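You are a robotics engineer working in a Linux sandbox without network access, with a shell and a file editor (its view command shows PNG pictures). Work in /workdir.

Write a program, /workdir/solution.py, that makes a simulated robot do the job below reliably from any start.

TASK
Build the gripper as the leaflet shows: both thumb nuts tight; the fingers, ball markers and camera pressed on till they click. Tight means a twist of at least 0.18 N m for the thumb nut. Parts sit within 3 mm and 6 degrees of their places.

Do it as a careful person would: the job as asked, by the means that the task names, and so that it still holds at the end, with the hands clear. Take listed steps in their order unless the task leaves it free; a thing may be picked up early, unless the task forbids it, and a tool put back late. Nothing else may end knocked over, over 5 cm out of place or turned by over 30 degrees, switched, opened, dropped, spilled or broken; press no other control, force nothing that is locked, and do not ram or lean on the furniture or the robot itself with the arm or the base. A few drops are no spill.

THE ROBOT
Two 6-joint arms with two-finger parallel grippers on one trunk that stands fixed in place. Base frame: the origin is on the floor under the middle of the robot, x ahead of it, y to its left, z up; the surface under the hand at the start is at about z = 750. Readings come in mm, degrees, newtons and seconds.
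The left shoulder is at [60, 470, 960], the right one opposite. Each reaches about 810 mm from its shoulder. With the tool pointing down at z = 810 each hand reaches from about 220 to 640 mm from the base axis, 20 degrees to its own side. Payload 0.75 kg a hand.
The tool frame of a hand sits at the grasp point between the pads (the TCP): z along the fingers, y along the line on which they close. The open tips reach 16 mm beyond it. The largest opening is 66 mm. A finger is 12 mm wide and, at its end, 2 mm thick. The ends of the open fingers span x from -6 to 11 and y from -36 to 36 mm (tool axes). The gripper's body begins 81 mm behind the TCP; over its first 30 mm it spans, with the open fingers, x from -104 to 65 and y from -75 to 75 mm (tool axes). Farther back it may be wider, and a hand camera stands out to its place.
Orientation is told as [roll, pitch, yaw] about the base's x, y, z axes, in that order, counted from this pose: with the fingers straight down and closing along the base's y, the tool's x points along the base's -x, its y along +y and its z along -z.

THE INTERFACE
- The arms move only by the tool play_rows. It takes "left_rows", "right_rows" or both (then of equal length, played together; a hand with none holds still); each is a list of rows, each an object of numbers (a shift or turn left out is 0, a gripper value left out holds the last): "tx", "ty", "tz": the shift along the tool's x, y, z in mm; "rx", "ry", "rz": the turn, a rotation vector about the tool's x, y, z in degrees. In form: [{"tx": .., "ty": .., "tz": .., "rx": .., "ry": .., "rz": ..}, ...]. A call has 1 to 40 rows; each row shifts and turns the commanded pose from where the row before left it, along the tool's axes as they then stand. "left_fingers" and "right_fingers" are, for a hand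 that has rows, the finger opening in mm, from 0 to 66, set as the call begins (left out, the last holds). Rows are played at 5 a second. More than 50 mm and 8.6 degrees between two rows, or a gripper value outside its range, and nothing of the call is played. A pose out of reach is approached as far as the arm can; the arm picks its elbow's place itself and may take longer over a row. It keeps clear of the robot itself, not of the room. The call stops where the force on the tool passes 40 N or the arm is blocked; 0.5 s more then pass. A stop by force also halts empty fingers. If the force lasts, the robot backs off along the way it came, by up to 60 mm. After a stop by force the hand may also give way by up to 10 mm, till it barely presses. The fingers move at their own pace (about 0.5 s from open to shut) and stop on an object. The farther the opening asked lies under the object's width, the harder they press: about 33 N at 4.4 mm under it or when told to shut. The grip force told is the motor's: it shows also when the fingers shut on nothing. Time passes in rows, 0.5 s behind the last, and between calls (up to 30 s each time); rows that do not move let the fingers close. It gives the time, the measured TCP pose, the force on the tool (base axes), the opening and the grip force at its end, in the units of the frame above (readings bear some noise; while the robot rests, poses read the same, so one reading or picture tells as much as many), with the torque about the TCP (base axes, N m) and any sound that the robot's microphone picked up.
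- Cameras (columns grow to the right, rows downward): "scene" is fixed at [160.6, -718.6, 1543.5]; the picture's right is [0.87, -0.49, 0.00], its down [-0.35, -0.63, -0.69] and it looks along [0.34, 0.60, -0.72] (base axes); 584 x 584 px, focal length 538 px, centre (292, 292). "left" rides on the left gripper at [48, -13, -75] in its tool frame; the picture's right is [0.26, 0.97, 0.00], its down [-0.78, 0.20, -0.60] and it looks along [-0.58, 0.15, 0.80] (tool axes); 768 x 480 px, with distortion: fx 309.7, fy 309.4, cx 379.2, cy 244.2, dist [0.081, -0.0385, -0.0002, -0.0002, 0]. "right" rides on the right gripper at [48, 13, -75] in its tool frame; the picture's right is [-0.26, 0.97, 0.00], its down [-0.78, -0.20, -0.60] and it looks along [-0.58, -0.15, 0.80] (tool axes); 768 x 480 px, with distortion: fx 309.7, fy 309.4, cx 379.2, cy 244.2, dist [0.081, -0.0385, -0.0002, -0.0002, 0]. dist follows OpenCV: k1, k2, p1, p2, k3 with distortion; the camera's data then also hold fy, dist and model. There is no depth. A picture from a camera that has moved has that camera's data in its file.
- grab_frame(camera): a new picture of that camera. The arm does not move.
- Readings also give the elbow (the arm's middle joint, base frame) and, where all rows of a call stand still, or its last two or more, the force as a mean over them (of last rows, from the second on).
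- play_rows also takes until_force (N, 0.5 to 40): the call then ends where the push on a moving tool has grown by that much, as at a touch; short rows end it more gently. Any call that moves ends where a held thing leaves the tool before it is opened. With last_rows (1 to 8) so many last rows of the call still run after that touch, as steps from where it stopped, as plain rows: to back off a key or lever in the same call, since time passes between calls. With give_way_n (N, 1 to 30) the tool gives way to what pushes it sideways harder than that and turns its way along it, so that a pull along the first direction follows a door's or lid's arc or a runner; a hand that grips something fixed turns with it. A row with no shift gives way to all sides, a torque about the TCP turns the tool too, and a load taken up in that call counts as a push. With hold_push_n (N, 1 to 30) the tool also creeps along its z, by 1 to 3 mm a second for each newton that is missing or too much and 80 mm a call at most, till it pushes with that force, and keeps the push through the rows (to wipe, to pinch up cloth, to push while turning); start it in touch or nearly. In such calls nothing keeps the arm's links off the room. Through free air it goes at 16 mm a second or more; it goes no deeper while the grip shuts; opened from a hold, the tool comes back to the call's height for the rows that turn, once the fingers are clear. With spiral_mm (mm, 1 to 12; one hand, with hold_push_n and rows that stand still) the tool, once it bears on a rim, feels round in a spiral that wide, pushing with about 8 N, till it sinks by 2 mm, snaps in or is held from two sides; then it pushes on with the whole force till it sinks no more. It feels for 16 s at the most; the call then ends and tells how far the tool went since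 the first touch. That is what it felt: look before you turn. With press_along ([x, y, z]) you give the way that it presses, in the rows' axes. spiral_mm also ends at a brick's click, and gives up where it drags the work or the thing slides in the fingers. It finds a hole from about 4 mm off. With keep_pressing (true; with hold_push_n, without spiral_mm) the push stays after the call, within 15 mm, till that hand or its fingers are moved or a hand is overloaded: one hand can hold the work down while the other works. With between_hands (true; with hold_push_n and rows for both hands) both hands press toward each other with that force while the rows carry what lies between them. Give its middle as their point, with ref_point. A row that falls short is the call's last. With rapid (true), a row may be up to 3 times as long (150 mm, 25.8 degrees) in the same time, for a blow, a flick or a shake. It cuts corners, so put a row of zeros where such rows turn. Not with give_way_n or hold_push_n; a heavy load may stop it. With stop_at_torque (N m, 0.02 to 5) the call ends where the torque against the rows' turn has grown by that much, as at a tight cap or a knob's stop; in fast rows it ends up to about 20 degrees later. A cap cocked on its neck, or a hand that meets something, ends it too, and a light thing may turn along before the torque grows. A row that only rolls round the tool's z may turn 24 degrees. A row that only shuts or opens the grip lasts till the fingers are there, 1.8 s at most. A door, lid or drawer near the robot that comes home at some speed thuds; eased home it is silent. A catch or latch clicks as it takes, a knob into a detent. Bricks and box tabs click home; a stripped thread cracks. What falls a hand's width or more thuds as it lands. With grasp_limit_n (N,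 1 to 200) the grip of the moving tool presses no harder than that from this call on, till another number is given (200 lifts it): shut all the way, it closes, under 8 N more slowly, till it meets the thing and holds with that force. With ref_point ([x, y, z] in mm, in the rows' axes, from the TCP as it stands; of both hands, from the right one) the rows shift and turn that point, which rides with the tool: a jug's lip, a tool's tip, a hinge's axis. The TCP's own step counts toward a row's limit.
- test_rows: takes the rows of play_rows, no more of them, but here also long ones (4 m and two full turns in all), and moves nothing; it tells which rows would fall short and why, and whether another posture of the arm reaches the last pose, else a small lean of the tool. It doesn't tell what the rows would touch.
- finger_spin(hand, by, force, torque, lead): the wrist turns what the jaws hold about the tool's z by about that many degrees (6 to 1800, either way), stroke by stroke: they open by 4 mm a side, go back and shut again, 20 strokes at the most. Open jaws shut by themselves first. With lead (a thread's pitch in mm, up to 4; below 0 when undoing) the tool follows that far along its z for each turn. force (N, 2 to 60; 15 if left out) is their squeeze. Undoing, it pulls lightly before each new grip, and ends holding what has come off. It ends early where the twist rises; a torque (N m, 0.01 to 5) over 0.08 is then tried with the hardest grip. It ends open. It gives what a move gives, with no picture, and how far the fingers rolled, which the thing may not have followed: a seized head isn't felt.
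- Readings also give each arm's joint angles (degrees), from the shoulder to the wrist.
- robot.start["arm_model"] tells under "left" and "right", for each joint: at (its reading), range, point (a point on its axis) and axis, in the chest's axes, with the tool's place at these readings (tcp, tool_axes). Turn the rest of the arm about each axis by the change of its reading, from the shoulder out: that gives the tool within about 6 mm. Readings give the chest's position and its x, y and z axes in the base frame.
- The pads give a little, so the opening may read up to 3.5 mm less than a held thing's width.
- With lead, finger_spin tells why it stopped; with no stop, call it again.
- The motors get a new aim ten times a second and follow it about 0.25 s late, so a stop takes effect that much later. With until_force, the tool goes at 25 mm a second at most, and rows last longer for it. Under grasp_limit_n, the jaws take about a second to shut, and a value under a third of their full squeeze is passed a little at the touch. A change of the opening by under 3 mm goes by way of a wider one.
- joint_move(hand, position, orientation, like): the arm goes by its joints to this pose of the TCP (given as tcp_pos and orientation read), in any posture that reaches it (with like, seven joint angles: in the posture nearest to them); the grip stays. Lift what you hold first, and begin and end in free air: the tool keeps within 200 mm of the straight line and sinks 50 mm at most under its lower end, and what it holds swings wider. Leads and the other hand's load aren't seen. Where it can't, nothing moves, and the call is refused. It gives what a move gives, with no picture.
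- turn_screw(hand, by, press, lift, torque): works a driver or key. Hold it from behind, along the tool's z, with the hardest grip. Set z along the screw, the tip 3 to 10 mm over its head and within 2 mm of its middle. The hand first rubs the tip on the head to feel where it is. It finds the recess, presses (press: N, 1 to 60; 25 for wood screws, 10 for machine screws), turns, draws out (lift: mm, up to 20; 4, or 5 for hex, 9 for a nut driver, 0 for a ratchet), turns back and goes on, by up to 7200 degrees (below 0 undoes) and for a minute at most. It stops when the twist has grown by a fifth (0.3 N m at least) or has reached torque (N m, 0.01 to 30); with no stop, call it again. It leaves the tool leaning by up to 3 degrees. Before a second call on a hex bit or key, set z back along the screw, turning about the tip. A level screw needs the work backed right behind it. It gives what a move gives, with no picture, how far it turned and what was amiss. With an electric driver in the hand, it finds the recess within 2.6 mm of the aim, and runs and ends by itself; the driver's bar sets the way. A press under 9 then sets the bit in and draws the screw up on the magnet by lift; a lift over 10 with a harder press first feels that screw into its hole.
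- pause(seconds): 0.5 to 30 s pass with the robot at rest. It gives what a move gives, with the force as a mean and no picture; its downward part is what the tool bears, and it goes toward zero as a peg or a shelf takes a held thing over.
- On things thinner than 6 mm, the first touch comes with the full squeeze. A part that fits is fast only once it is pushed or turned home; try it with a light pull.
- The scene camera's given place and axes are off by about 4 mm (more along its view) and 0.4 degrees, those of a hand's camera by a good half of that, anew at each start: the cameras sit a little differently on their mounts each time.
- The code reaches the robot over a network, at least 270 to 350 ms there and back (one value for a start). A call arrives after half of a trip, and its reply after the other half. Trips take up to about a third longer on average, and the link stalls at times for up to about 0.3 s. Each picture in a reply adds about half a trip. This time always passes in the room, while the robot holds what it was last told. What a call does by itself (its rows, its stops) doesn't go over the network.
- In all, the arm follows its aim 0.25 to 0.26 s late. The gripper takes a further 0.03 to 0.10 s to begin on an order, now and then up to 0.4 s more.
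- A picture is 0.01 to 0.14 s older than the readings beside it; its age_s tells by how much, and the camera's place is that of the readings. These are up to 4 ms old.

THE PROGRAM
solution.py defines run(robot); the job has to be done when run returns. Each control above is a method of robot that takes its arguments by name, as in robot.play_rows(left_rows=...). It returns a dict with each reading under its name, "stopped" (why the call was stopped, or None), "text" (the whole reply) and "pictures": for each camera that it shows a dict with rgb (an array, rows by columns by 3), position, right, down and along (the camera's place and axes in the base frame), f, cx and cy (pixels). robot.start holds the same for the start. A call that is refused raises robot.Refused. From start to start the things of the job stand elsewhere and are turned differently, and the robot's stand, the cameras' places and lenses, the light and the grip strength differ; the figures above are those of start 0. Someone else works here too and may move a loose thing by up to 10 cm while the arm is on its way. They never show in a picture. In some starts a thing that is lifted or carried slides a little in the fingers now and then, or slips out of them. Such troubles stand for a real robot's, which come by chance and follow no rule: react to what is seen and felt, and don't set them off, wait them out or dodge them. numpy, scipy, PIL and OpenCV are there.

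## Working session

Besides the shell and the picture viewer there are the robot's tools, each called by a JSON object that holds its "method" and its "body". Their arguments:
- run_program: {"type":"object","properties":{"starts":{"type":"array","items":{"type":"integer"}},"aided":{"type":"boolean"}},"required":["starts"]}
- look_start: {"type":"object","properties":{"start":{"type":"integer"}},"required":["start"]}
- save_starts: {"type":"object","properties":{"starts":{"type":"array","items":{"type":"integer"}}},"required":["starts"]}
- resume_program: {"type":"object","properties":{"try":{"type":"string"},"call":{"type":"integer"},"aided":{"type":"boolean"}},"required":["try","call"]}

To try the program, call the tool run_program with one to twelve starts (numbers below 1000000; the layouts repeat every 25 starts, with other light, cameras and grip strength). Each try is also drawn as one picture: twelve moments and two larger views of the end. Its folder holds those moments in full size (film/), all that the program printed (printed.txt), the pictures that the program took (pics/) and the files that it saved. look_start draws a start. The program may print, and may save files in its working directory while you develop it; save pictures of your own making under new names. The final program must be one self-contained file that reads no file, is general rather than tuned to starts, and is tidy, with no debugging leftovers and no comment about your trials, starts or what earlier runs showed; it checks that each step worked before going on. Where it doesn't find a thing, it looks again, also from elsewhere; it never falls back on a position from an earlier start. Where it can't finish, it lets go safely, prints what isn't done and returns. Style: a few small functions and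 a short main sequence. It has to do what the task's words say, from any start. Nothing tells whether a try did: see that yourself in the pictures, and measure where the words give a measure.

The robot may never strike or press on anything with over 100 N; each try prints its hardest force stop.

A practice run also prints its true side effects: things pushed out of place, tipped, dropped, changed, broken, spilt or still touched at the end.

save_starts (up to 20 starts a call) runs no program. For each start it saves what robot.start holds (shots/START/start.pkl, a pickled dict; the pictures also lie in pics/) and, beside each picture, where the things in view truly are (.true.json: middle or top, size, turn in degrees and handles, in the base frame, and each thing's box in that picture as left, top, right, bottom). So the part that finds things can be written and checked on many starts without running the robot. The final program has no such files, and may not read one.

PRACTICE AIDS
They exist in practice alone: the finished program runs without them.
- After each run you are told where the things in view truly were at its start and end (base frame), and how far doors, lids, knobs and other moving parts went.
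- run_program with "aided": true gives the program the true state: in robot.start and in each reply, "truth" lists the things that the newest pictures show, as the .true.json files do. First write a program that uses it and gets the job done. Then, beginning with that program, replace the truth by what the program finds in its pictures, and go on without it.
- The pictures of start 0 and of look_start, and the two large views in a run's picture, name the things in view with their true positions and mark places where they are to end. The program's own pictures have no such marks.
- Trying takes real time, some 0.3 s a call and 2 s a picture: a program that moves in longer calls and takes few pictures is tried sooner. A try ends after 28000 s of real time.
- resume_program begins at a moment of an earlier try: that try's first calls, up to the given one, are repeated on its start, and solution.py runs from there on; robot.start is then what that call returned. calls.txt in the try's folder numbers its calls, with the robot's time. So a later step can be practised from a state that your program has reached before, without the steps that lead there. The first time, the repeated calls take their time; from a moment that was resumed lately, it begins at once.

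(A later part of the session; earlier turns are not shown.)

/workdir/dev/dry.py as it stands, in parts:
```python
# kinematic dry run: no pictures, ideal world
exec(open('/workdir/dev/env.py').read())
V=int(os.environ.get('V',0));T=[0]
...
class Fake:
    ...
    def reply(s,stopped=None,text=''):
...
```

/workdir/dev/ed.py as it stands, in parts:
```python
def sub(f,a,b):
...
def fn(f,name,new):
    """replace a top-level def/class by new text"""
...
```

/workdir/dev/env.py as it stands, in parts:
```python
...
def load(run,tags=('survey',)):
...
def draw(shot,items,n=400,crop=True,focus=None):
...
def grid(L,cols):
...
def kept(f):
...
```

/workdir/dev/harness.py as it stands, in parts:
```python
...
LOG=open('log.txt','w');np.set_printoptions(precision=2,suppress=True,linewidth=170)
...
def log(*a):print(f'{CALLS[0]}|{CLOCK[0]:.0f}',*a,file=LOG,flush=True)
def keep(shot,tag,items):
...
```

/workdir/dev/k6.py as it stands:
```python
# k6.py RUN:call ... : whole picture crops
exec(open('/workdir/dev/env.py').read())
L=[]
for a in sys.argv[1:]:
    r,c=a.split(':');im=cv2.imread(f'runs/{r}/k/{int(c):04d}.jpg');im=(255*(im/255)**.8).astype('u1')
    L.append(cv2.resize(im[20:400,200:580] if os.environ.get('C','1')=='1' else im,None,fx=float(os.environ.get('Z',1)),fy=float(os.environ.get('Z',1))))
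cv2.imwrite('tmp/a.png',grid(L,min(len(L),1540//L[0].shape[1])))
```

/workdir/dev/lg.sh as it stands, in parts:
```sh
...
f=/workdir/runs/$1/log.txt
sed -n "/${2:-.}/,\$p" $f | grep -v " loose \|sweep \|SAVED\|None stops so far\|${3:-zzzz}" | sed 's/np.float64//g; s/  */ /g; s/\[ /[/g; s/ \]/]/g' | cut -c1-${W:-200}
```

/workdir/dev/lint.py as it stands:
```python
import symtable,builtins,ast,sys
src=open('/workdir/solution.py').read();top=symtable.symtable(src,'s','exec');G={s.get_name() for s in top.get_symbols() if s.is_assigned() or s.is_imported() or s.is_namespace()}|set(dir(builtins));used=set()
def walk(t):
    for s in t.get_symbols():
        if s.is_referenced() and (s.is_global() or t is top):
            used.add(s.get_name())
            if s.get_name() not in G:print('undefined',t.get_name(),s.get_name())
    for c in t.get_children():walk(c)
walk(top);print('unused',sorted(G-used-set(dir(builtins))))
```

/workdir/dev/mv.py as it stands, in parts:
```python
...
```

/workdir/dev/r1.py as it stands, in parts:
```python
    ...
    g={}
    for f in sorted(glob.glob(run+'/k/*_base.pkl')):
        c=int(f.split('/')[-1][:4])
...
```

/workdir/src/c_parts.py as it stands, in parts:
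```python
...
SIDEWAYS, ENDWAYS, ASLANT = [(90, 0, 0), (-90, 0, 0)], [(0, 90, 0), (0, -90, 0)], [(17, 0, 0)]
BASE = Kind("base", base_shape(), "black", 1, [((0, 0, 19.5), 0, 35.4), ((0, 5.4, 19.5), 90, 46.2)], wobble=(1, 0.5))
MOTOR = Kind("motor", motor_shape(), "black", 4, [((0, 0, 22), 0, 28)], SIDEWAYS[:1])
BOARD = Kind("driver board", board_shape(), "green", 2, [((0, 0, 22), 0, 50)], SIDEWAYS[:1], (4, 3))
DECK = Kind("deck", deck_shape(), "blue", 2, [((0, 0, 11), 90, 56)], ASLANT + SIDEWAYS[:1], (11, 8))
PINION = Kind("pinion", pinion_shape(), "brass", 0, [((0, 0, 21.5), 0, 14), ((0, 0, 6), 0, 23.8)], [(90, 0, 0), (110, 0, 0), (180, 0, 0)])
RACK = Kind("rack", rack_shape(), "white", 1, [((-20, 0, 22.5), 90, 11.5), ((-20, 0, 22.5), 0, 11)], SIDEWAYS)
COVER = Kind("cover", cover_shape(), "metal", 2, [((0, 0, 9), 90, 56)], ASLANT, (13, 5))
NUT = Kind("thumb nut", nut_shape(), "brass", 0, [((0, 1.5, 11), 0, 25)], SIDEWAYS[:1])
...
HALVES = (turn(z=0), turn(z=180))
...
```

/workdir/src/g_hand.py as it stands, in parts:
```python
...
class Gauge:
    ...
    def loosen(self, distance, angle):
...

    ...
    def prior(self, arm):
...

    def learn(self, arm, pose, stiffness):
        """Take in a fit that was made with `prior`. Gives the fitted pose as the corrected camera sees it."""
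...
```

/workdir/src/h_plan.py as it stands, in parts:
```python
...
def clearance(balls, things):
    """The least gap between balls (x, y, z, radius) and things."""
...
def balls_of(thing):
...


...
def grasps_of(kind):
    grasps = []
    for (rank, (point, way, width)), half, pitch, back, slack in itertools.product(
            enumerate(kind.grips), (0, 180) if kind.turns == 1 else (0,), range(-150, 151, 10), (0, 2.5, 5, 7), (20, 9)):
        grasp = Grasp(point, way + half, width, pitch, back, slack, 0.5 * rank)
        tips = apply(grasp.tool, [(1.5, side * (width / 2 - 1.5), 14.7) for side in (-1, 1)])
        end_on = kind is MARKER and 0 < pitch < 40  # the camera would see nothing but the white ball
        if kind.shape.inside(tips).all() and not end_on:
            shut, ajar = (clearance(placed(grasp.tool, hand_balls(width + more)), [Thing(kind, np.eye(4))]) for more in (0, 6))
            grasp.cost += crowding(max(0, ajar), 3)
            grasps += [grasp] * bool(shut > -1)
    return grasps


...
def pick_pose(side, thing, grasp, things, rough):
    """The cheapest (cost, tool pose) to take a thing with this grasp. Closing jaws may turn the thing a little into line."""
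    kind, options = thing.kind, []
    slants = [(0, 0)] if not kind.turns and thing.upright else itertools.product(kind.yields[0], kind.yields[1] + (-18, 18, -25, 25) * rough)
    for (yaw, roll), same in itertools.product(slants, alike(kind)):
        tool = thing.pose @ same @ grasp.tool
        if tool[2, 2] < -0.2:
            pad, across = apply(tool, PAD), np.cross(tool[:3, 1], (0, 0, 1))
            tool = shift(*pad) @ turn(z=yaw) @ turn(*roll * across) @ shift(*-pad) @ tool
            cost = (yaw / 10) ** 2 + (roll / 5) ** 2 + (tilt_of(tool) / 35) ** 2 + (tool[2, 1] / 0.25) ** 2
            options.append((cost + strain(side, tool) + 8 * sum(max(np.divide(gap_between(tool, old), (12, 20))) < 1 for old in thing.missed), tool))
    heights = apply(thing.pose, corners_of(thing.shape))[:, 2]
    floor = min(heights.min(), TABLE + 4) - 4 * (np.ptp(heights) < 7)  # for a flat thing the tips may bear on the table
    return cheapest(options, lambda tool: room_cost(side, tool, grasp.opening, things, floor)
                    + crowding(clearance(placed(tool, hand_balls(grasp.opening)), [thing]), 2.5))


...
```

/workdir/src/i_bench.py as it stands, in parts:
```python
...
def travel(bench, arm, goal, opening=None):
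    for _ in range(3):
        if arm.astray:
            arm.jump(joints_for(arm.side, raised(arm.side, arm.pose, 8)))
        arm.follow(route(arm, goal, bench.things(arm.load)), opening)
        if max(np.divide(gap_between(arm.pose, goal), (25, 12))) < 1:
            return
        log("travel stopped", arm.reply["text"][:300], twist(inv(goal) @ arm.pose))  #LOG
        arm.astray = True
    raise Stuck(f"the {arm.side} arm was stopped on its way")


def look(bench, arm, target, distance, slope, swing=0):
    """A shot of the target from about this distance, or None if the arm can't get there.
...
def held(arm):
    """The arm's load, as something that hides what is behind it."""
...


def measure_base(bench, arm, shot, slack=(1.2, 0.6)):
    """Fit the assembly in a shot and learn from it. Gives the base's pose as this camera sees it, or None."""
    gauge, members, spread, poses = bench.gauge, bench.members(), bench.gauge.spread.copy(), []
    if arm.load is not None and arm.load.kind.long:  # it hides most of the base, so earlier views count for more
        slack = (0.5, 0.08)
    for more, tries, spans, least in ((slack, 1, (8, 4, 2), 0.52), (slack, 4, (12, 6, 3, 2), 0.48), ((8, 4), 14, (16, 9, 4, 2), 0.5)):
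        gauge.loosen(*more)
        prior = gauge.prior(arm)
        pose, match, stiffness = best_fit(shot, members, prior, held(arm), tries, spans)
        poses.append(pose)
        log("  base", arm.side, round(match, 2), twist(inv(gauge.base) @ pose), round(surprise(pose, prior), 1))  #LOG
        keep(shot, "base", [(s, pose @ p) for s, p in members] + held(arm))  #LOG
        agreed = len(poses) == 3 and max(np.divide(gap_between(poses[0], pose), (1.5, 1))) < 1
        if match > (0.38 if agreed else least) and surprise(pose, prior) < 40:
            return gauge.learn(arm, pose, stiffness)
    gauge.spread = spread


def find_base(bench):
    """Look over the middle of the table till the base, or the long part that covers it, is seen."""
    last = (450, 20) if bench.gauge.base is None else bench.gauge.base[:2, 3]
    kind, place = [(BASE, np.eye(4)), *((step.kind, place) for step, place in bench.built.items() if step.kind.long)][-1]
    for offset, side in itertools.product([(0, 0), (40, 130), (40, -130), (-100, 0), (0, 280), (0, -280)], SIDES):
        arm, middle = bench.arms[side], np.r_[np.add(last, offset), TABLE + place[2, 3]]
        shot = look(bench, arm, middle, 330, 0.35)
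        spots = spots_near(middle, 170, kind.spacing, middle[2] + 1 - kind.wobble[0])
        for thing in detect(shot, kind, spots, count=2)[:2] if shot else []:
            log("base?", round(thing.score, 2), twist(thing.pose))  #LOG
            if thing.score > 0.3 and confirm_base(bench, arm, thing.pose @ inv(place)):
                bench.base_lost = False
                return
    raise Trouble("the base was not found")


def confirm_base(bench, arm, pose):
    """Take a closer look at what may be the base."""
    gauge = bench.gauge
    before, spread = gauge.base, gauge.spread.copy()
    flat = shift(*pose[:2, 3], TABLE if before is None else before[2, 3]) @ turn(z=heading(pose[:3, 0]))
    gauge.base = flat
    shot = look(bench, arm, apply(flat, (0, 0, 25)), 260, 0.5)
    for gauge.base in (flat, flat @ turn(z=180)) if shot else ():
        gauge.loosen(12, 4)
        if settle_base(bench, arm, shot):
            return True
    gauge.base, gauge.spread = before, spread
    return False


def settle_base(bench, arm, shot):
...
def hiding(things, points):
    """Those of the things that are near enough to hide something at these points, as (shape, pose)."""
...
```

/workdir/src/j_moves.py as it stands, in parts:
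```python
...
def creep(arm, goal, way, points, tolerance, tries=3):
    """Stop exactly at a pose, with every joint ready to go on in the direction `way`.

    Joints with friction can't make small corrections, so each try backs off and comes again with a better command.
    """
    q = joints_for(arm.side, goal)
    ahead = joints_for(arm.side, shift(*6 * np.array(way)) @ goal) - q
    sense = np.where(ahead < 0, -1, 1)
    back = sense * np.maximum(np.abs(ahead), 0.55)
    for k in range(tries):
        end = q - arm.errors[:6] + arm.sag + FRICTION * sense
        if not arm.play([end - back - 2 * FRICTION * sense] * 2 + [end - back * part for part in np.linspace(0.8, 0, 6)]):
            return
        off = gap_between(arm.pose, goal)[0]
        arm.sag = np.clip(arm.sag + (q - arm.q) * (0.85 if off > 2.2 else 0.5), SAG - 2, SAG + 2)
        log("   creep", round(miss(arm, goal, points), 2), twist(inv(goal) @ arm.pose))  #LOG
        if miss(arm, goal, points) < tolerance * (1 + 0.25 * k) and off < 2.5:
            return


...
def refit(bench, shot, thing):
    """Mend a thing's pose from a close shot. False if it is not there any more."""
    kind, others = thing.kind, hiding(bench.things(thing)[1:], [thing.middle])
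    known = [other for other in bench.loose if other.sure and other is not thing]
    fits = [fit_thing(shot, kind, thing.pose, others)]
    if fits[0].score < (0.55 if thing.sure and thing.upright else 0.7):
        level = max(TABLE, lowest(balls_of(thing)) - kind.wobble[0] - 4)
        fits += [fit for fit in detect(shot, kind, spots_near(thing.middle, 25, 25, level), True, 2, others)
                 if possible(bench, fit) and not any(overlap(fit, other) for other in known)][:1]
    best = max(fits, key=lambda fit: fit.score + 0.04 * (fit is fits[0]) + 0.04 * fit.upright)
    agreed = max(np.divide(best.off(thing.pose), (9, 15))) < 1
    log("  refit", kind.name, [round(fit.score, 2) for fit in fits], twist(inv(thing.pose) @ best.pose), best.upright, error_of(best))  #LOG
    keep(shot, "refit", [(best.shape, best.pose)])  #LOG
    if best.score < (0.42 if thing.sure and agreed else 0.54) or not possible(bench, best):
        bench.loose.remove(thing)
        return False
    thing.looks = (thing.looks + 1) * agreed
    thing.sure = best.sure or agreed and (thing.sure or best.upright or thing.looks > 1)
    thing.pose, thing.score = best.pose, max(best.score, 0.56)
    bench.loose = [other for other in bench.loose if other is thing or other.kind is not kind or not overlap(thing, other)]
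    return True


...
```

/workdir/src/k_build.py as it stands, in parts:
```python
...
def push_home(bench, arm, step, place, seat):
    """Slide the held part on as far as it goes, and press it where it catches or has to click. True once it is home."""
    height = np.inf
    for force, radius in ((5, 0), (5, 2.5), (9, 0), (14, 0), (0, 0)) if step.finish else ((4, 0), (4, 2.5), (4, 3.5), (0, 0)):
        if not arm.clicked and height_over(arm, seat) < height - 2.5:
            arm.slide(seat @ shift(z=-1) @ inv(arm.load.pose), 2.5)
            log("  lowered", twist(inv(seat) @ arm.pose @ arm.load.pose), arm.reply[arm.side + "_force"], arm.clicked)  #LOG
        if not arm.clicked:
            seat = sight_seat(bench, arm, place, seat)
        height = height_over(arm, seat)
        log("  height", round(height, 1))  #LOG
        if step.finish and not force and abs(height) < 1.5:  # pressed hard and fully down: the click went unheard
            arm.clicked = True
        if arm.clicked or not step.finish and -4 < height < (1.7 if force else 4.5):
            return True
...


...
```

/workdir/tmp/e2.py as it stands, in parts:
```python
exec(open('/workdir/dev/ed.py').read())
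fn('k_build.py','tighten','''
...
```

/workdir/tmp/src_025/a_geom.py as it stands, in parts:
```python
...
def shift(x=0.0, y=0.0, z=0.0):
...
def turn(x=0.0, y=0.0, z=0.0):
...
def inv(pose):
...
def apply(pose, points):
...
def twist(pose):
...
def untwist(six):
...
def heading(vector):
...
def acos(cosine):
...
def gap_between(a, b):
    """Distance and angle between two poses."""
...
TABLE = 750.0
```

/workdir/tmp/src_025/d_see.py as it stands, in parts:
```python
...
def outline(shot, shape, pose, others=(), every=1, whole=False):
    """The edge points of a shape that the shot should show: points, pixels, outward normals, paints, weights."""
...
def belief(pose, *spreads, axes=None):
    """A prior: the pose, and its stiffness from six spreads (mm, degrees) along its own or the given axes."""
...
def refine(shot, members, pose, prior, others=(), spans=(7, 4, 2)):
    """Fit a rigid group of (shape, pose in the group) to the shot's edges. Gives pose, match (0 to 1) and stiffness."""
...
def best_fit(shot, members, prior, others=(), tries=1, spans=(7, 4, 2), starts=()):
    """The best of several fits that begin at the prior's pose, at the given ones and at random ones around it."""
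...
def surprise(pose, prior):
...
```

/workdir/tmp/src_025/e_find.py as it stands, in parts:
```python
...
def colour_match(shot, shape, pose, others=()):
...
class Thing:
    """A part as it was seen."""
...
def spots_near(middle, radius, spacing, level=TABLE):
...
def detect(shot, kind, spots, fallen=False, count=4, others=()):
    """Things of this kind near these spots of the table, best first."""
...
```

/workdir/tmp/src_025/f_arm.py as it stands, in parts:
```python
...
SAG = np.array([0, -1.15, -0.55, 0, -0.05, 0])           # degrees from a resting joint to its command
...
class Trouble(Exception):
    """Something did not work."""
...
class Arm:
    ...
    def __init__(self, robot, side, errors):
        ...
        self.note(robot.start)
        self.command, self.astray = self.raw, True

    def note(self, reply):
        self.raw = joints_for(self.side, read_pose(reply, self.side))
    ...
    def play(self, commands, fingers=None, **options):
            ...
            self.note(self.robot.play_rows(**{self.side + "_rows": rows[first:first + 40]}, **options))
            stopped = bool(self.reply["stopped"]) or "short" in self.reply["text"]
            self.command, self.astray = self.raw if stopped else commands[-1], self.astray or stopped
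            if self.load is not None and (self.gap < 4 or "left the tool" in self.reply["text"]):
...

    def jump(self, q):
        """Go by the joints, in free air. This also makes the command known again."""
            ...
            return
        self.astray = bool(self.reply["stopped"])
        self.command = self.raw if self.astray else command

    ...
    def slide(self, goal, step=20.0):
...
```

```bash
cd /workdir; rm -rf tmp/src_026; cp -r src tmp/src_026; cat > tmp/e.py <<'E'
exec(open('/workdir/dev/ed.py').read())
sub('f_arm','self.command, self.astray = self.raw, True\n','self.command, self.astray = self.raw, True\n        self.calls = 0  # calls with rows since the command was last known exactly\n')
sub('f_arm','''            stopped = bool(self.reply["stopped"]) or "short" in self.reply["text"]
''','''            stopped, self.calls = bool(self.reply["stopped"]) or "short" in self.reply["text"], self.calls + 1
''')
sub('f_arm','''        self.astray = bool(self.reply["stopped"])
''','''        self.astray, self.calls = bool(self.reply["stopped"]), 0
''')
sub('i_bench','''        if arm.astray:
            arm.jump(''','''        if arm.astray or arm.calls > 10 and arm.load is None:
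            arm.jump(''')
sub('j_moves','SAG - 2, SAG + 2','SAG - 3, SAG + 3')
sub('i_bench','''        agreed = len(poses) == 3 and max(np.divide(gap_between(poses[0], pose), (1.5, 1))) < 1
''','''        agreed = len(poses) == 3 and any(max(np.divide(gap_between(other, pose), (1.5, 1))) < 1 for other in poses[:2])
''')
sub('c_parts','[((0, 0, 9), 90, 56)], ASLANT','[((0, 0, 2), 90, 56)], ASLANT')
sub('h_plan','''        tips = apply(grasp.tool, [(1.5, side * (width / 2 - 1.5), 14.7) for side in (-1, 1)])
''','''        touch = min(14.7, 9 + back) if kind is COVER else 14.7  # the tips may reach past the thin cover
        tips = apply(grasp.tool, [(1.5, side * (width / 2 - 1.5), touch) for side in (-1, 1)])
''')
sub('k_build','''    height = np.inf
''','''    height, overhang = np.inf, max(0, -apply(inv(arm.load.pose), (1.5, 0, 16))[2])  # tips that reach below it land first
''')
sub('k_build','''            arm.slide(seat @ shift(z=-1) @ inv(arm.load.pose), 2.5)''','''            arm.slide(seat @ shift(z=overhang - 1) @ inv(arm.load.pose), 2.5)''')
sub('k_build','''not step.finish and -4 < height < (1.7 if force else 4.5):''','''not step.finish and -4 < height < min(overhang + (1.7 if force else 4.5), 9):''')
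E
python tmp/e.py; cat dev/ed.py; grep -n -B3 -A12 "cover" runs/026_start205/log.txt | grep -v "creep\|sweep\|loose" | sed 's/np.float64//g; s/  */ /g; s/\[ /[/g; s/ \]/]/g' | cut -c1-130 | sed -n 1,60p | tail -42
L=""; for r in 201 203 205 206 207 211 212 214; do c=$(grep "refit cover" runs/026_start$r/log.txt | tail -1 | cut -d'|' -f1); L="$L 026_start$r:$c"; done; C=0 Z=0.66 python dev/k6.py $L
```

```text
def sub(f,a,b):
    f='/workdir/src/'+f if '/' not in f else f
    s=open(f).read();assert s.count(a)==1,(f,s.count(a),a);open(f,'w').write(s.replace(a,b))
def fn(f,name,new):
    """replace a top-level def/class by new text"""
    import re
    f='/workdir/src/'+f;s=open(f).read();m=re.search(r'^(@[^\n]*\n)?(def|class) '+name+r'\b.*?(?=^\S|\Z)',s,re.S|re.M) if 0 else None
    L=s.splitlines(True);i=[k for k,l in enumerate(L) if re.match(r'(def|class) '+name+r'\b',l)];assert len(i)==1,(name,i);i=i[0];j=i+1
    while j<len(L) and (not L[j].strip() or L[j][0] in ' )'):j+=1
    if L[i-1].startswith('@'):i-=1
    new=new.strip('\n');open(f,'w').write(''.join(L[:i])+(new+'\n'+('\n\n' if j<len(L) else '') if new else '')+''.join(L[j:]))
364:348|849 ===== 6 cover wall 1261
365-348|849 plans [((1.9), 6, 'left', 0, 56, 66, [510.0, 334.0, 765.0], np.True_)]
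366-351|863 base left 0.67 [0.48 -0.86 -0.07 -0.19 0.26 0.2] 1.8
367:353|868 refit cover [(0.98)] [0.88 -0.25 4.23 1. -0.9 -0.1] True off 2
370:357|876 refit cover [(0.98)] [0.82 0.36 -0.7 0. -0.03 -0.11] True off 3
371-359|880 at grasp [-0.94 -0.14 -0.11 0.24 0.06 0.05] gap 55.4 56
372:361|882 load cover [0.91] [-0.76 -0.01 -0.62 -0.4 -0.22 -0.06] gap 55.4
373:363|888 load cover [0.91] [0.12 -0.03 -0.12 -0.01 0.08 0.01] gap 55.4
374-363|888 base left 0.66 [0.06 -0.15 -0.01 -0.06 0.01 0.04] 0.1
375-363|888 line 2.52 [1.95 -1. -4.48 0.74 0.84 0.05]
378:366|894 load cover [0.93] [0. -0.01 0.01 -0.01 0. 0.01] gap 55.4
379-366|894 base left 0.66 [-0.18 -0.17 0.04 -0.08 -0.01 0.01] 0.2
380-366|894 line 1.24 [0.84 -0.37 8.25 0.2 0.74 0.09]
382:368|896 load cover [0.9] [-0.01 -0.01 -0.03 -0.01 0.02 -0.01] gap 55.4
383-368|896 base left 0.64 [0.17 -0.02 0.1 -0.08 -0.02 0.] 0.2
384-368|896 line 0.64 [0.15 0.59 -0.68 0.01 -0.03 -0.02]
385-369|901 peck [1.25 0.67 14.14 0.36 -0.66 -0.04] [-0.1, 2.2, 2.4] False
386-370|904 peck [0.92 -1.34 14.12 0.06 -0.74 0.15] [5.2, -10.1, 8.0] False
387-371|906 peck [-0.99 -0.23 10.29 0.17 -0.14 -0.35] [0.4, -0.5, 1.5] False
388:372|906 load cover [0.88] [0.03 -0.01 -0.08 0.02 -0.03 -0.] gap 55.4
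389-372|906 base left 0.64 [-0.53 0.32 0.81 -0.21 0.03 0.05] 2.8
390-372|906 at [-0.48 -0.74 9.67 0.31 -0.21 -0.4]
391-373|909 lowered [0.58 -1.11 2.34 -0.29 -0.19 0.19] [-9.0, 16.2, -0.5] False
392:374|909 load cover [0.88] [0.02 -0.01 0.01 -0.12 -0.01 0.03] gap 55.4
393-374|909 base left 0.62 [-0.2 -0.14 -0.45 0.06 0.18 0.14] 1.6
394-374|909 height 3.7
395-375|911 bear 4 0 [-0.95 -0.06 0.46 0.06 0.33 0.24] [-0.4, 0.9, 2.3] False
396-376|912 lowered [0.36 -0.27 0.12 -0.06 -0.07 -0.07] [2.5, -4.7, 4.5] False
397:377|912 load cover [0.86] [0.07 0.01 0.05 -0.05 -0.38 0.03] gap 55.4
398-377|912 base left 0.6 [-0.15 0.1 -0.44 0.06 0.16 0.11] 1.4
399-377|912 height 0.9
400-381|918 base left 0.77 [0.3 -0.05 -0.87 -0.02 -0.04 -0.04] 2.3
401:381|918 seat cover 0.85 [0.34 -0.07 -0.73 0.27 -0.36 -0.18] TRUE [1. -1. 0.] yaw 0 tilt 0
402-381|918 SAVED after6 cpu 86
403-381|918 ===== 7 thumb nut wall 1356
404-381|918 plans [((10.1), None, 'right', -30, 25, 45, [725.0, -479.0, 759.0], np.True_), ((1.9), 7, 'right', 0, 25, 45, [501.0, 
405-384|932 refit thumb nut [(0.64)] [3.1 -0.49 -1.53 0.02 -0. -0.02] True off 3
409-389|942 refit thumb nut [(0.63)] [-0.26 0.51 -0.56 -0.06 0.05 0.48] True off 3
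410-391|946 at grasp [0.06 0.35 0.4 -0.27 0.12 0.21] gap 24.4 25
411-393|948 load thumb nut [0.78] [-0.05 0.41 0.12 0.15 0.29 -0.02] gap 24.4
412-395|955 load thumb nut [0.74] [0.12 -0. -0.12 0.05 0.04 -0.] gap 24.4
413-395|955 base right 0.6 [-0.86 -0.21 0.62 -0.44 0.49 -0.06] 7.2Traceback (most recent call last):
  File "/workdir/tmp/e.py", line 2, in <module>
    sub('f_arm','self.command, self.astray = self.raw, True\n','self.command, self.astray = self.raw, True\n        self.calls = 0  # calls with rows since the command was last known exactly\n')
    ~~~^^^^^^^^^^^^^^^^^^^^^^^^^^^^^^^^^^^^^^^^^^^^^^^^^^^^^^^^^^^^^^^^^^^^^^^^^^^^^^^^^^^^^^^^^^^^^^^^^^^^^^^^^^^^^^^^^^^^^^^^^^^^^^^^^^^^^^^^^^^^^^^^^^^^^^^^^^^^^^^^^^^^^^^^^^^^^^^^^^^^^^^^^^^
  File "<string>", line 3, in sub
FileNotFoundError: [Errno 2] No such file or directory: '/workdir/src/f_arm'
```

View /workdir/tmp/a.png

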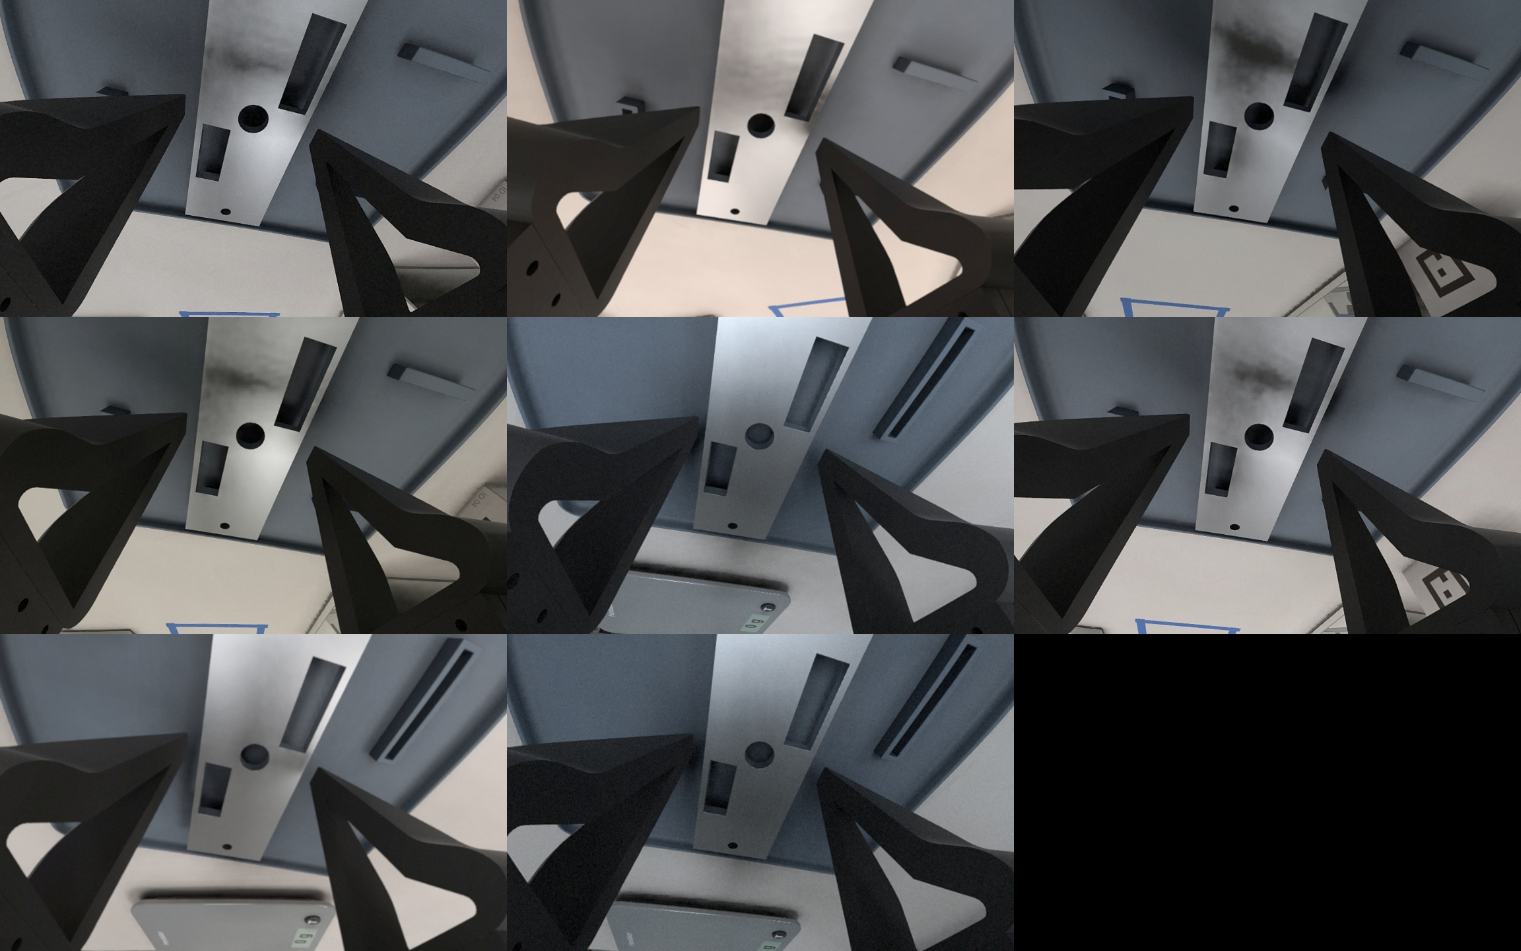

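```bash
cd /workdir; sed -i "s#f='/workdir/src/'+f if '/' not in f else f#f='/workdir/src/'+f.removesuffix('.py')+'.py' if '/' not in f else f#; s#f='/workdir/src/'+f;s=#f='/workdir/src/'+f.removesuffix('.py')+'.py';s=#" dev/ed.py; python tmp/e.py; cat > tmp/e.py <<'E'
exec(open('/workdir/dev/ed.py').read())
fn('i_bench','find_base','''
def base_guesses(bench):
    """Arms and poses (arm, pose) with which to look for the base: where it last was, then what a look round suggests."""
    last = bench.gauge.base
    kind, place = [(BASE, np.eye(4)), *((step.kind, place) for step, place in bench.built.items() if step.kind.long)][-1]
    if last is not None:
        yield from ((arm, last) for arm in bench.arms.values())
    for offset, arm in itertools.product([(0, 0), (40, 130), (40, -130), (-100, 0), (0, 280), (0, -280)], bench.arms.values()):
        middle = np.r_[np.add((450, 20) if last is None else last[:2, 3], offset), TABLE + place[2, 3]]
        shot = look(bench, arm, middle, 330, 0.35)
        spots = spots_near(middle, 170, kind.spacing, middle[2] + 1 - kind.wobble[0])
        for thing in detect(shot, kind, spots, count=2)[:2] if shot else []:
            log("base?", round(thing.score, 2), twist(thing.pose))  #LOG
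            if thing.score > 0.3:
                yield arm, thing.pose @ inv(place)


def find_base(bench):
    """Look over the middle of the table till the base, or the long part that covers it, is seen."""
    bench.base_lost = not any(confirm_base(bench, arm, pose) for arm, pose in base_guesses(bench))
    if bench.base_lost:
        raise Trouble("the base was not found")
''')
fn('i_bench','confirm_base','''
def confirm_base(bench, arm, pose):
    """Take a closer look at what may be the base, lying either way round."""
    gauge = bench.gauge
    before, spread = gauge.base, gauge.spread.copy()
    gauge.base = shift(*pose[:2, 3], TABLE if before is None else before[2, 3]) @ turn(z=heading(pose[:3, 0]))
    if before is not None and before[:3, 0] @ pose[:3, 0] < 0:
        gauge.base = gauge.base @ HALVES[1]
    shot = look(bench, arm, apply(gauge.base, (0, 0, 25)), 260, 0.5)
    gauge.loosen(12, 4)
    if shot and settle_base(bench, arm, shot, HALVES):
        return True
    gauge.base, gauge.spread = before, spread
    return False
''')
fn('i_bench','settle_base','''
def settle_base(bench, arm, shot, ways=HALVES[:1]):
    """Like measure_base, for a shot in which the base may lie far from where it is expected, or turned one of these ways."""
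    gauge, members, fits = bench.gauge, bench.members(), []
    for way in ways:
        pose, match, _ = best_fit(shot, members, belief(gauge.base @ way, 14, 14, 7, 2.5, 2.5, 4), covering(bench), 25, (14, 8, 4, 2))
        colour = colour_match(shot, BASE.shape, pose, [(shape, pose @ place) for shape, place in members[1:]] + covering(bench))
        fits.append((match + colour + 0.12 * (way is ways[0]), gauge.base @ way, pose))
        log("  way", round(match, 2), round(colour, 2))  #LOG
    _, gauge.base, pose = max(fits, key=lambda fit: fit[0])
    pose, match, stiffness = refine(shot, members, pose, gauge.prior(arm), covering(bench), (3, 2))
    log("  settle", arm.side, round(match, 2), twist(inv(gauge.base) @ pose))  #LOG
    keep(shot, "settle", [(s, pose @ p) for s, p in members])  #LOG
    found = match > (0.52 if bench.built else 0.6)
    if found:
        gauge.learn(arm, pose, stiffness)
    return found
''')
sub('i_bench','''def measure_base(''','''def covering(bench):
    """Long parts that lie loose on or beside the base, as things that hide it."""
    return hiding([thing for thing in bench.loose if thing.kind.long and thing.sure], [bench.gauge.base[:3, 3]])


def measure_base(''')
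sub('i_bench','best_fit(shot, members, prior, held(arm), tries, spans)','best_fit(shot, members, prior, held(arm) + covering(bench), tries, spans)')
E
python tmp/e.py; python dev/lint.py; for r in 223 202; do echo == $r; sed -n '/===== 6/,$p' runs/026_start$r/log.txt | grep -v "creep\|sweep\|loose\|settle\|base?" | sed 's/np.float64//g; s/  */ /g; s/\[ /[/g; s/ \]/]/g' | cut -c1-120 | grep -v "base right\|base left" | head -40; python dev/mv.py 026_start$r cover 3; ls runs/026_start$r/k | grep pkl | awk -F_ '{print $1"_"$3}' | uniq | tail -60 | tr '\n' ' '; done
```

```text
unused ['START', 'begin', 'mark', 'restore', 'run', 'steps']
== 223
326|815 ===== 6 cover wall 1225
326|815 plans [((2.0), 6, 'left', 0, 56, 66, [513.0, 448.0, 770.0], np.True_)]
330|825 refit cover [(0.98)] [1.71 0.28 1.18 0.5 0.4 -0.23] True off 17
334|832 refit cover [(0.98)] [0.35 -0.93 -0.31 -0.2 -0.06 -0.] True off 16
336|836 at grasp [0.55 -0.98 0.48 0.24 0.36 -0.21] gap 55.7 56
338|838 load cover [0.87] [0.04 0.01 0.37 -0.22 -0.34 0.12] gap 55.7
340|845 load cover [0.21, 0.84] [-0.35 -0.03 7.35 -0.01 16.02 -0.1] gap 55.7
340|845 line 3.84 [-7.19 -2.07 -1.1 0.05 16.14 -0.5]
341|847 > play_rows stopped in row 4 (left hand): the held thing left the tool; the commanded pose is now the measured o
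341|847 TROUBLE cover it slipped out of the jaws
385|1029 TROUBLE cover the base was not found
427|1214 TROUBLE cover the base was not found
469|1399 TROUBLE cover the base was not found
511|1584 TROUBLE cover the base was not found
511|1584 Traceback (most recent call last):
 File "solution.py", line 2217, in steps
 try:persist(b,s.kind.name,guarded(lambda _:build(b,s.kind)))
 ~~~~~~~^^^^^^^^^^^^^^^^^^^^^^^^^^^^^^^^^^^^^^^^^^^^^^^^^
 File "solution.py", line 2120, in persist
 raise Trouble(f"gave up on the {name}")
<run_path>.Trouble: gave up on the cover

513|1590 END rss 274 cpu 117 wall 1995
0007 - 0334 [526. 440. 769.] -90.0 tilt 0
0338 - 0338 [525. 441. 812.] -90.0 tilt 1
0340 - 0340 [291. -47. 853.] -89.0 tilt 16
0346 - 0475 [290. -48. 830.] -82.0 tilt 20
0242_load.pkl 0242_base.pkl 0244_load.pkl 0244_base.pkl 0246_load.pkl 0246_base.pkl 0248_load.pkl 0248_base.pkl 0250_load.pkl 0250_base.pkl 0254_base.pkl 0254_seat.pkl 0257_refit.pkl 0260_refit.pkl 0264_load.pkl 0267_load.pkl 0267_base.pkl 0270_load.pkl 0270_base.pkl 0273_load.pkl 0273_base.pkl 0275_load.pkl 0275_base.pkl 0279_base.pkl 0279_seat.pkl 0282_refit.pkl 0286_refit.pkl 0290_load.pkl 0293_load.pkl 0300_refit.pkl 0303_refit.pkl 0307_load.pkl 0309_load.pkl 0309_base.pkl 0312_load.pkl 0312_base.pkl 0316_load.pkl 0316_base.pkl 0318_load.pkl 0318_base.pkl 0320_load.pkl 0320_base.pkl 0322_load.pkl 0322_base.pkl 0326_base.pkl 0326_seat.pkl 0328_base.pkl 0330_refit.pkl 0334_refit.pkl 0338_load.pkl 0340_load.pkl 0340_base.pkl 0346_base.pkl 0349_base.pkl 0388_base.pkl 0391_base.pkl 0430_base.pkl 0433_base.pkl 0472_base.pkl 0475_base.pkl == 202
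520|1384 ===== 6 cover wall 1896
520|1384 plans [((2.4), 6, 'left', 0, 56, 66, [539.0, 381.0, 767.0], np.True_)]
521|1391 > play_rows None stops so far: 2, the hardest at 40 N
522|1398 > play_rows None stops so far: 2, the hardest at 40 N
524|1405 > play_rows None stops so far: 2, the hardest at 40 N
525|1405 refit cover [(0.98)] [0.34 1.67 0.69 0.07 0.24 -0.3] True off 12
526|1407 > play_rows None stops so far: 2, the hardest at 40 N
527|1410 > play_rows None stops so far: 2, the hardest at 40 N
528|1412 > play_rows None stops so far: 2, the hardest at 40 N
529|1412 refit cover [(0.98)] [0.45 -0.02 0.03 -0.05 -0.1 0.05] True off 11
530|1414 > play_rows None stops so far: 2, the hardest at 40 N
531|1416 > play_rows None stops so far: 2, the hardest at 40 N
531|1416 at grasp [0.11 -0.31 0.41 0.13 0.02 0.32] gap 55.4 56
532|1418 > play_rows None stops so far: 2, the hardest at 40 N
533|1418 load cover [0.88] [0.25 -0.21 -0.06 -0.03 -0.26 -0.07] gap 55.4
534|1422 > play_rows stopped in row 16 (left hand): the held thing left the tool; the commanded pose is now the measured
534|1422 TROUBLE cover it slipped out of the jaws
535|1424 > play_rows None stops so far: 2, the hardest at 40 N
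536|1426 > play_rows None stops so far: 2, the hardest at 40 N
537|1427 > joint_move None stops so far: 2, the hardest at 40 N
538|1431 > play_rows None stops so far: 2, the hardest at 40 N
539|1431 plans [((2.4), 6, 'left', 0, 56, 66, [447.0, 91.0, 751.0], np.True_)]
540|1436 > play_rows None stops so far: 2, the hardest at 40 N
542|1445 > play_rows None stops so far: 2, the hardest at 40 N
543|1447 > play_rows None stops so far: 2, the hardest at 40 N
544|1447 refit cover [(0.83)] [1.13 0.57 1.01 1.26 -1.27 0.2] True off 7
545|1449 > play_rows None stops so far: 2, the hardest at 40 N
546|1451 > play_rows None stops so far: 2, the hardest at 40 N
547|1454 > play_rows None stops so far: 2, the hardest at 40 N
548|1454 refit cover [(0.73)] [-0.1 0.26 0.08 0.1 0.12 0.02] True off 7
549|1456 > play_rows None stops so far: 2, the hardest at 40 N
550|1458 > play_rows None stops so far: 2, the hardest at 40 N
550|1458 at grasp [-0.07 0.46 -0.29 -0.19 -0.11 -0.12] gap 55.4 56
551|1460 > play_rows None stops so far: 2, the hardest at 40 N
552|1460 load cover [0.71] [-0.02 -0.17 -0.03 0.17 0.24 0.08] gap 55.4
553|1469 > play_rows stopped in row 37 (left hand): the held thing left the tool; the commanded pose is now the measured
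553|1469 TROUBLE cover it slipped out of the jaws
554|1470 > play_rows None stops so far: 2, the hardest at 40 N
555|1472 > play_rows None stops so far: 2, the hardest at 40 N
556|1474 > joint_move None stops so far: 2, the hardest at 40 N
0007 - 0529 [531. 390. 769.] -90.0 tilt 0
0533 - 0533 [528. 390. 811.] -90.0 tilt 0
0539 - 0548 [445.  99. 753.] -90.0 tilt 0
0552 - 0552 [443. 100. 794.] -90.0 tilt 0
0558 - 0773 [221. -25. 793.] 167.0 tilt 27
0630_sweep.pkl 0632_sweep.pkl 0635_sweep.pkl 0637_sweep.pkl 0639_sweep.pkl 0642_sweep.pkl 0644_refit.pkl 0646_sweep.pkl 0649_sweep.pkl 0651_sweep.pkl 0654_sweep.pkl 0657_sweep.pkl 0659_sweep.pkl 0662_sweep.pkl 0664_refit.pkl 0666_refit.pkl 0668_sweep.pkl 0671_sweep.pkl 0673_sweep.pkl 0676_sweep.pkl 0678_refit.pkl 0681_refit.pkl 0683_sweep.pkl 0686_sweep.pkl 0688_sweep.pkl 0691_sweep.pkl 0693_sweep.pkl 0696_sweep.pkl 0698_sweep.pkl 0700_sweep.pkl 0703_sweep.pkl 0705_refit.pkl 0708_sweep.pkl 0711_sweep.pkl 0713_sweep.pkl 0715_sweep.pkl 0717_sweep.pkl 0720_sweep.pkl 0722_sweep.pkl 0724_sweep.pkl 0726_sweep.pkl 0728_sweep.pkl 0731_sweep.pkl 0733_sweep.pkl 0735_sweep.pkl 0738_sweep.pkl 0741_sweep.pkl 0743_sweep.pkl 0746_sweep.pkl 0748_sweep.pkl 0750_sweep.pkl 0753_sweep.pkl 0755_sweep.pkl 0757_sweep.pkl 0760_sweep.pkl 0762_sweep.pkl 0765_sweep.pkl 0768_sweep.pkl 0770_sweep.pkl 0773_sweep.pkl 
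```

```bash
cd /workdir; ls runs/026_start202/k | grep "assembly\|_base" | tail -12 | tr '\n' ' '; cat > tmp/t.py <<'E'
exec(open('/workdir/dev/env.py').read())
COVER.falls=ASLANT+[(0,22,0)]
L=[]
fs=[glob.glob(f'runs/026_start223/k/0{c}_*_base.pkl')[-1] for c in (346,349)]+sorted(glob.glob('runs/026_start202/k/*_assembly.pkl'))[-4:]
for f in fs:
    sh,d=kept(f)
    bf=sorted(glob.glob(f[:f.rindex('/')+5]+'*_base.pkl'))[-1];_,db=kept(bf);items=db['items'];base=items[0][1]
    t0=time.time()
    cells=apply(base,list(itertools.product((-80,0,80),(-50,0,50),(0,30,59))))
    found=detect(sh,COVER,cells,True,5,items)
    print(f[9:26],round(time.time()-t0,1),[(round(t.score,2),t.middle.round(),round(acos(t.pose[2,2])),round(heading(t.pose[:3,0]))) for t in found[:3]])
    L.append(draw(sh,[(COVER.shape,found[0].pose)]+items,500,focus=0))
cv2.imwrite('tmp/a.png',grid(L,3))
E
python tmp/t.py
```

```text
0558_0251_assembly.pkl 0561_0252_base.pkl 0561_0253_base.pkl 0561_0254_base.pkl 0561_0255_assembly.pkl 0564_0256_base.pkl 0564_0257_base.pkl 0564_0258_base.pkl 0564_0259_assembly.pkl 0567_0260_base.pkl 0567_0261_base.pkl 0567_0262_assembly.pkl start223/k/0346_0 2.3 [(np.float64(0.55), array([280., -54., 813.]), 11, -80), (np.float64(0.4), array([289., -39., 837.]), 14, -86), (np.float64(0.35), array([262., -57., 773.]), 3, 95)]
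start223/k/0349_0 2.3 [(np.float64(0.42), array([294., -55., 818.]), 22, -78), (np.float64(0.28), array([257., -22., 765.]), 4, 91), (np.float64(0.27), array([251., -27., 778.]), 14, 88)]
start202/k/0558_0 2.3 [(np.float64(0.38), array([ 199., -153.,  831.]), 9, -90), (np.float64(0.32), array([ 167., -183.,  800.]), 6, -92), (np.float64(0.26), array([ 226., -114.,  854.]), 25, 118)]
start202/k/0561_0 2.2 [(np.float64(0.37), array([349., -24., 867.]), 23, 1), (np.float64(0.26), array([304., -35., 808.]), 23, 7), (np.float64(0.22), array([265., -20., 800.]), 25, 89)]
start202/k/0564_0 2.3 [(np.float64(0.26), array([402., -84., 866.]), 22, -64), (np.float64(0.24), array([261., -57., 781.]), 12, -86), (np.float64(0.21), array([261., -62., 763.]), 8, 97)]
start202/k/0567_0 2.3 [(np.float64(0.38), array([201.,  84., 828.]), 8, -92), (np.float64(0.31), array([184.,  85., 809.]), 8, -99), (np.float64(0.28), array([178., 115., 801.]), 3, -93)]
```

View /workdir/tmp/a.png

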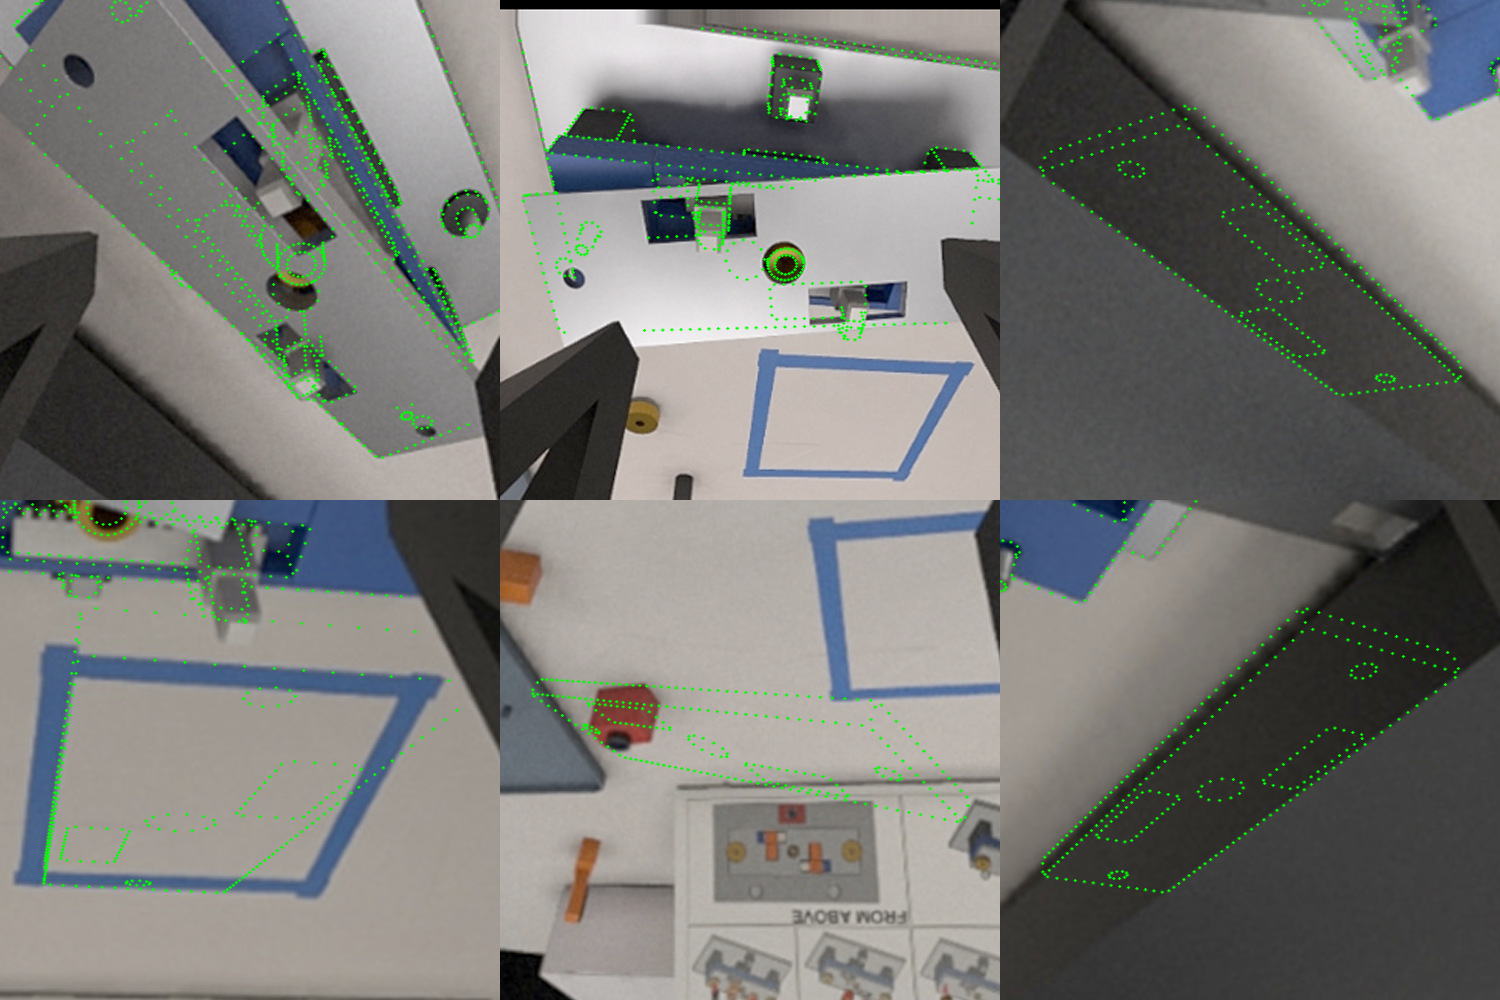

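```bash
cd /workdir; cat > tmp/e.py <<'E'
exec(open('/workdir/dev/ed.py').read())
fn('e_find','fit_thing','''
def fit_thing(shot, kind, pose, others=(), tries=1):
    """Fit a rough pose of a part that lies about. With more tries than one it may lie well askew."""
    stands = pose[2, 2] > 0.99 and pose[2, 3] < TABLE + kind.wobble[0] + 7
    loose = (10, 12) if tries > 1 else kind.wobble if stands else np.maximum(kind.wobble, (4, 8))
    prior = belief(pose, 12, 12, loose[0], loose[1], loose[1], 10, axes=np.eye(4))
    starts = [pose @ untwist(step) for step in np.random.default_rng(0).normal(size=(tries - 1, 6)) * (4, 4, 7, 10, 5, 4)]
    pose, match, _ = best_fit(shot, [(kind.shape, np.eye(4))], prior, others, 1, (18, 12) * (tries > 1) + (9, 5, 3, 2), starts)
    shown = len(outline(shot, kind.shape, pose, others)[0]) / (len(outline(shot, kind.shape, pose, whole=True)[0]) + 1e-9)
    colour = colour_match(shot, kind.shape, pose, others)
    return Thing(kind, pose, match * min(1, 0.35 + 0.8 * colour) * min(1, 0.4 + 0.8 * shown) - 0.003 * surprise(pose, prior))
''')
sub('c_parts','[((0, 0, 2), 90, 56)], ASLANT','[((0, 0, 2), 90, 56)], ASLANT + [(0, 22, 0)]')
sub('h_plan','np.ptp(heights) < 7)','np.ptp(heights) < 10)')
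E
python tmp/e.py; cat > tmp/t.py <<'E'
exec(open('/workdir/dev/env.py').read())
L=[]
for c in (346,349,388,391):
    f=sorted(glob.glob(f'runs/026_start223/k/0{c}_*_base.pkl'))[-1]
    sh,d=kept(f);items=d['items'];base=items[0][1]
    t0=time.time()
    fits=[fit_thing(sh,COVER,base@shift(z=61+h),items,20) for h in (7,14,21)]
    t1=time.time()-t0
    found=detect(sh,COVER,apply(base,list(itertools.product((-80,0,80),(-50,0,50),(0,59)))),True,5,items)
    fits.append(fit_thing(sh,COVER,found[0].pose,items,20))
    print(c,round(t1,1),[(round(float(t.score),2),t.middle.round(),round(acos(t.pose[2,2])),round(heading(t.pose[:3,0]))) for t in fits])
    best=max(fits,key=lambda t:t.score)
    mem=[(s,inv(base)@p) for s,p in items]
    print('  base',refine(sh,mem,base,belief(base,2,2,2,1,1,1),[(COVER.shape,best.pose)])[1], clearance(balls_of(best)*(1,1,1,0),[Thing(k,p) for k,(s,p) in zip([BASE,MOTOR,BOARD,DECK,PINION,RACK,RACK],items)]))
    L.append(draw(sh,[(COVER.shape,best.pose)]+items,380,focus=0))
    pickle.dump((best.pose,items),open('tmp/cov.pkl','wb')) if c==349 else 0
cv2.imwrite('tmp/a.png',grid(L,4))
E
sed -i 's/pickle.dump((best.pose,items)/pickle.dump((best.pose,[p for s,p in items])/' tmp/t.py; python tmp/t.py
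```

```text
346 1.2 [(0.87, array([286., -42., 831.]), 20, -82), (0.88, array([286., -42., 831.]), 20, -82), (0.87, array([286., -42., 831.]), 20, -82), (0.89, array([286., -42., 831.]), 20, 98)]
  base 0.6235512190918017 -0.48197537542171176
349 1.2 [(0.88, array([286., -42., 830.]), 21, -82), (0.87, array([286., -42., 830.]), 21, -82), (0.87, array([286., -42., 830.]), 21, -82), (0.87, array([286., -42., 830.]), 20, -82)]
  base 0.654118359575521 0.5991826376375275
388 1.1 [(0.88, array([286., -42., 831.]), 20, -82), (0.88, array([286., -42., 831.]), 20, -82), (0.88, array([286., -42., 831.]), 20, -82), (0.89, array([286., -42., 831.]), 20, -82)]
  base 0.6342058590428982 0.22329980065963362
391 1.1 [(0.88, array([286., -43., 829.]), 22, -82), (0.87, array([286., -43., 830.]), 21, -82), (0.87, array([286., -43., 829.]), 22, -82), (0.88, array([286., -43., 830.]), 20, -82)]
  base 0.6496991826166413 0.17519050497260658
```

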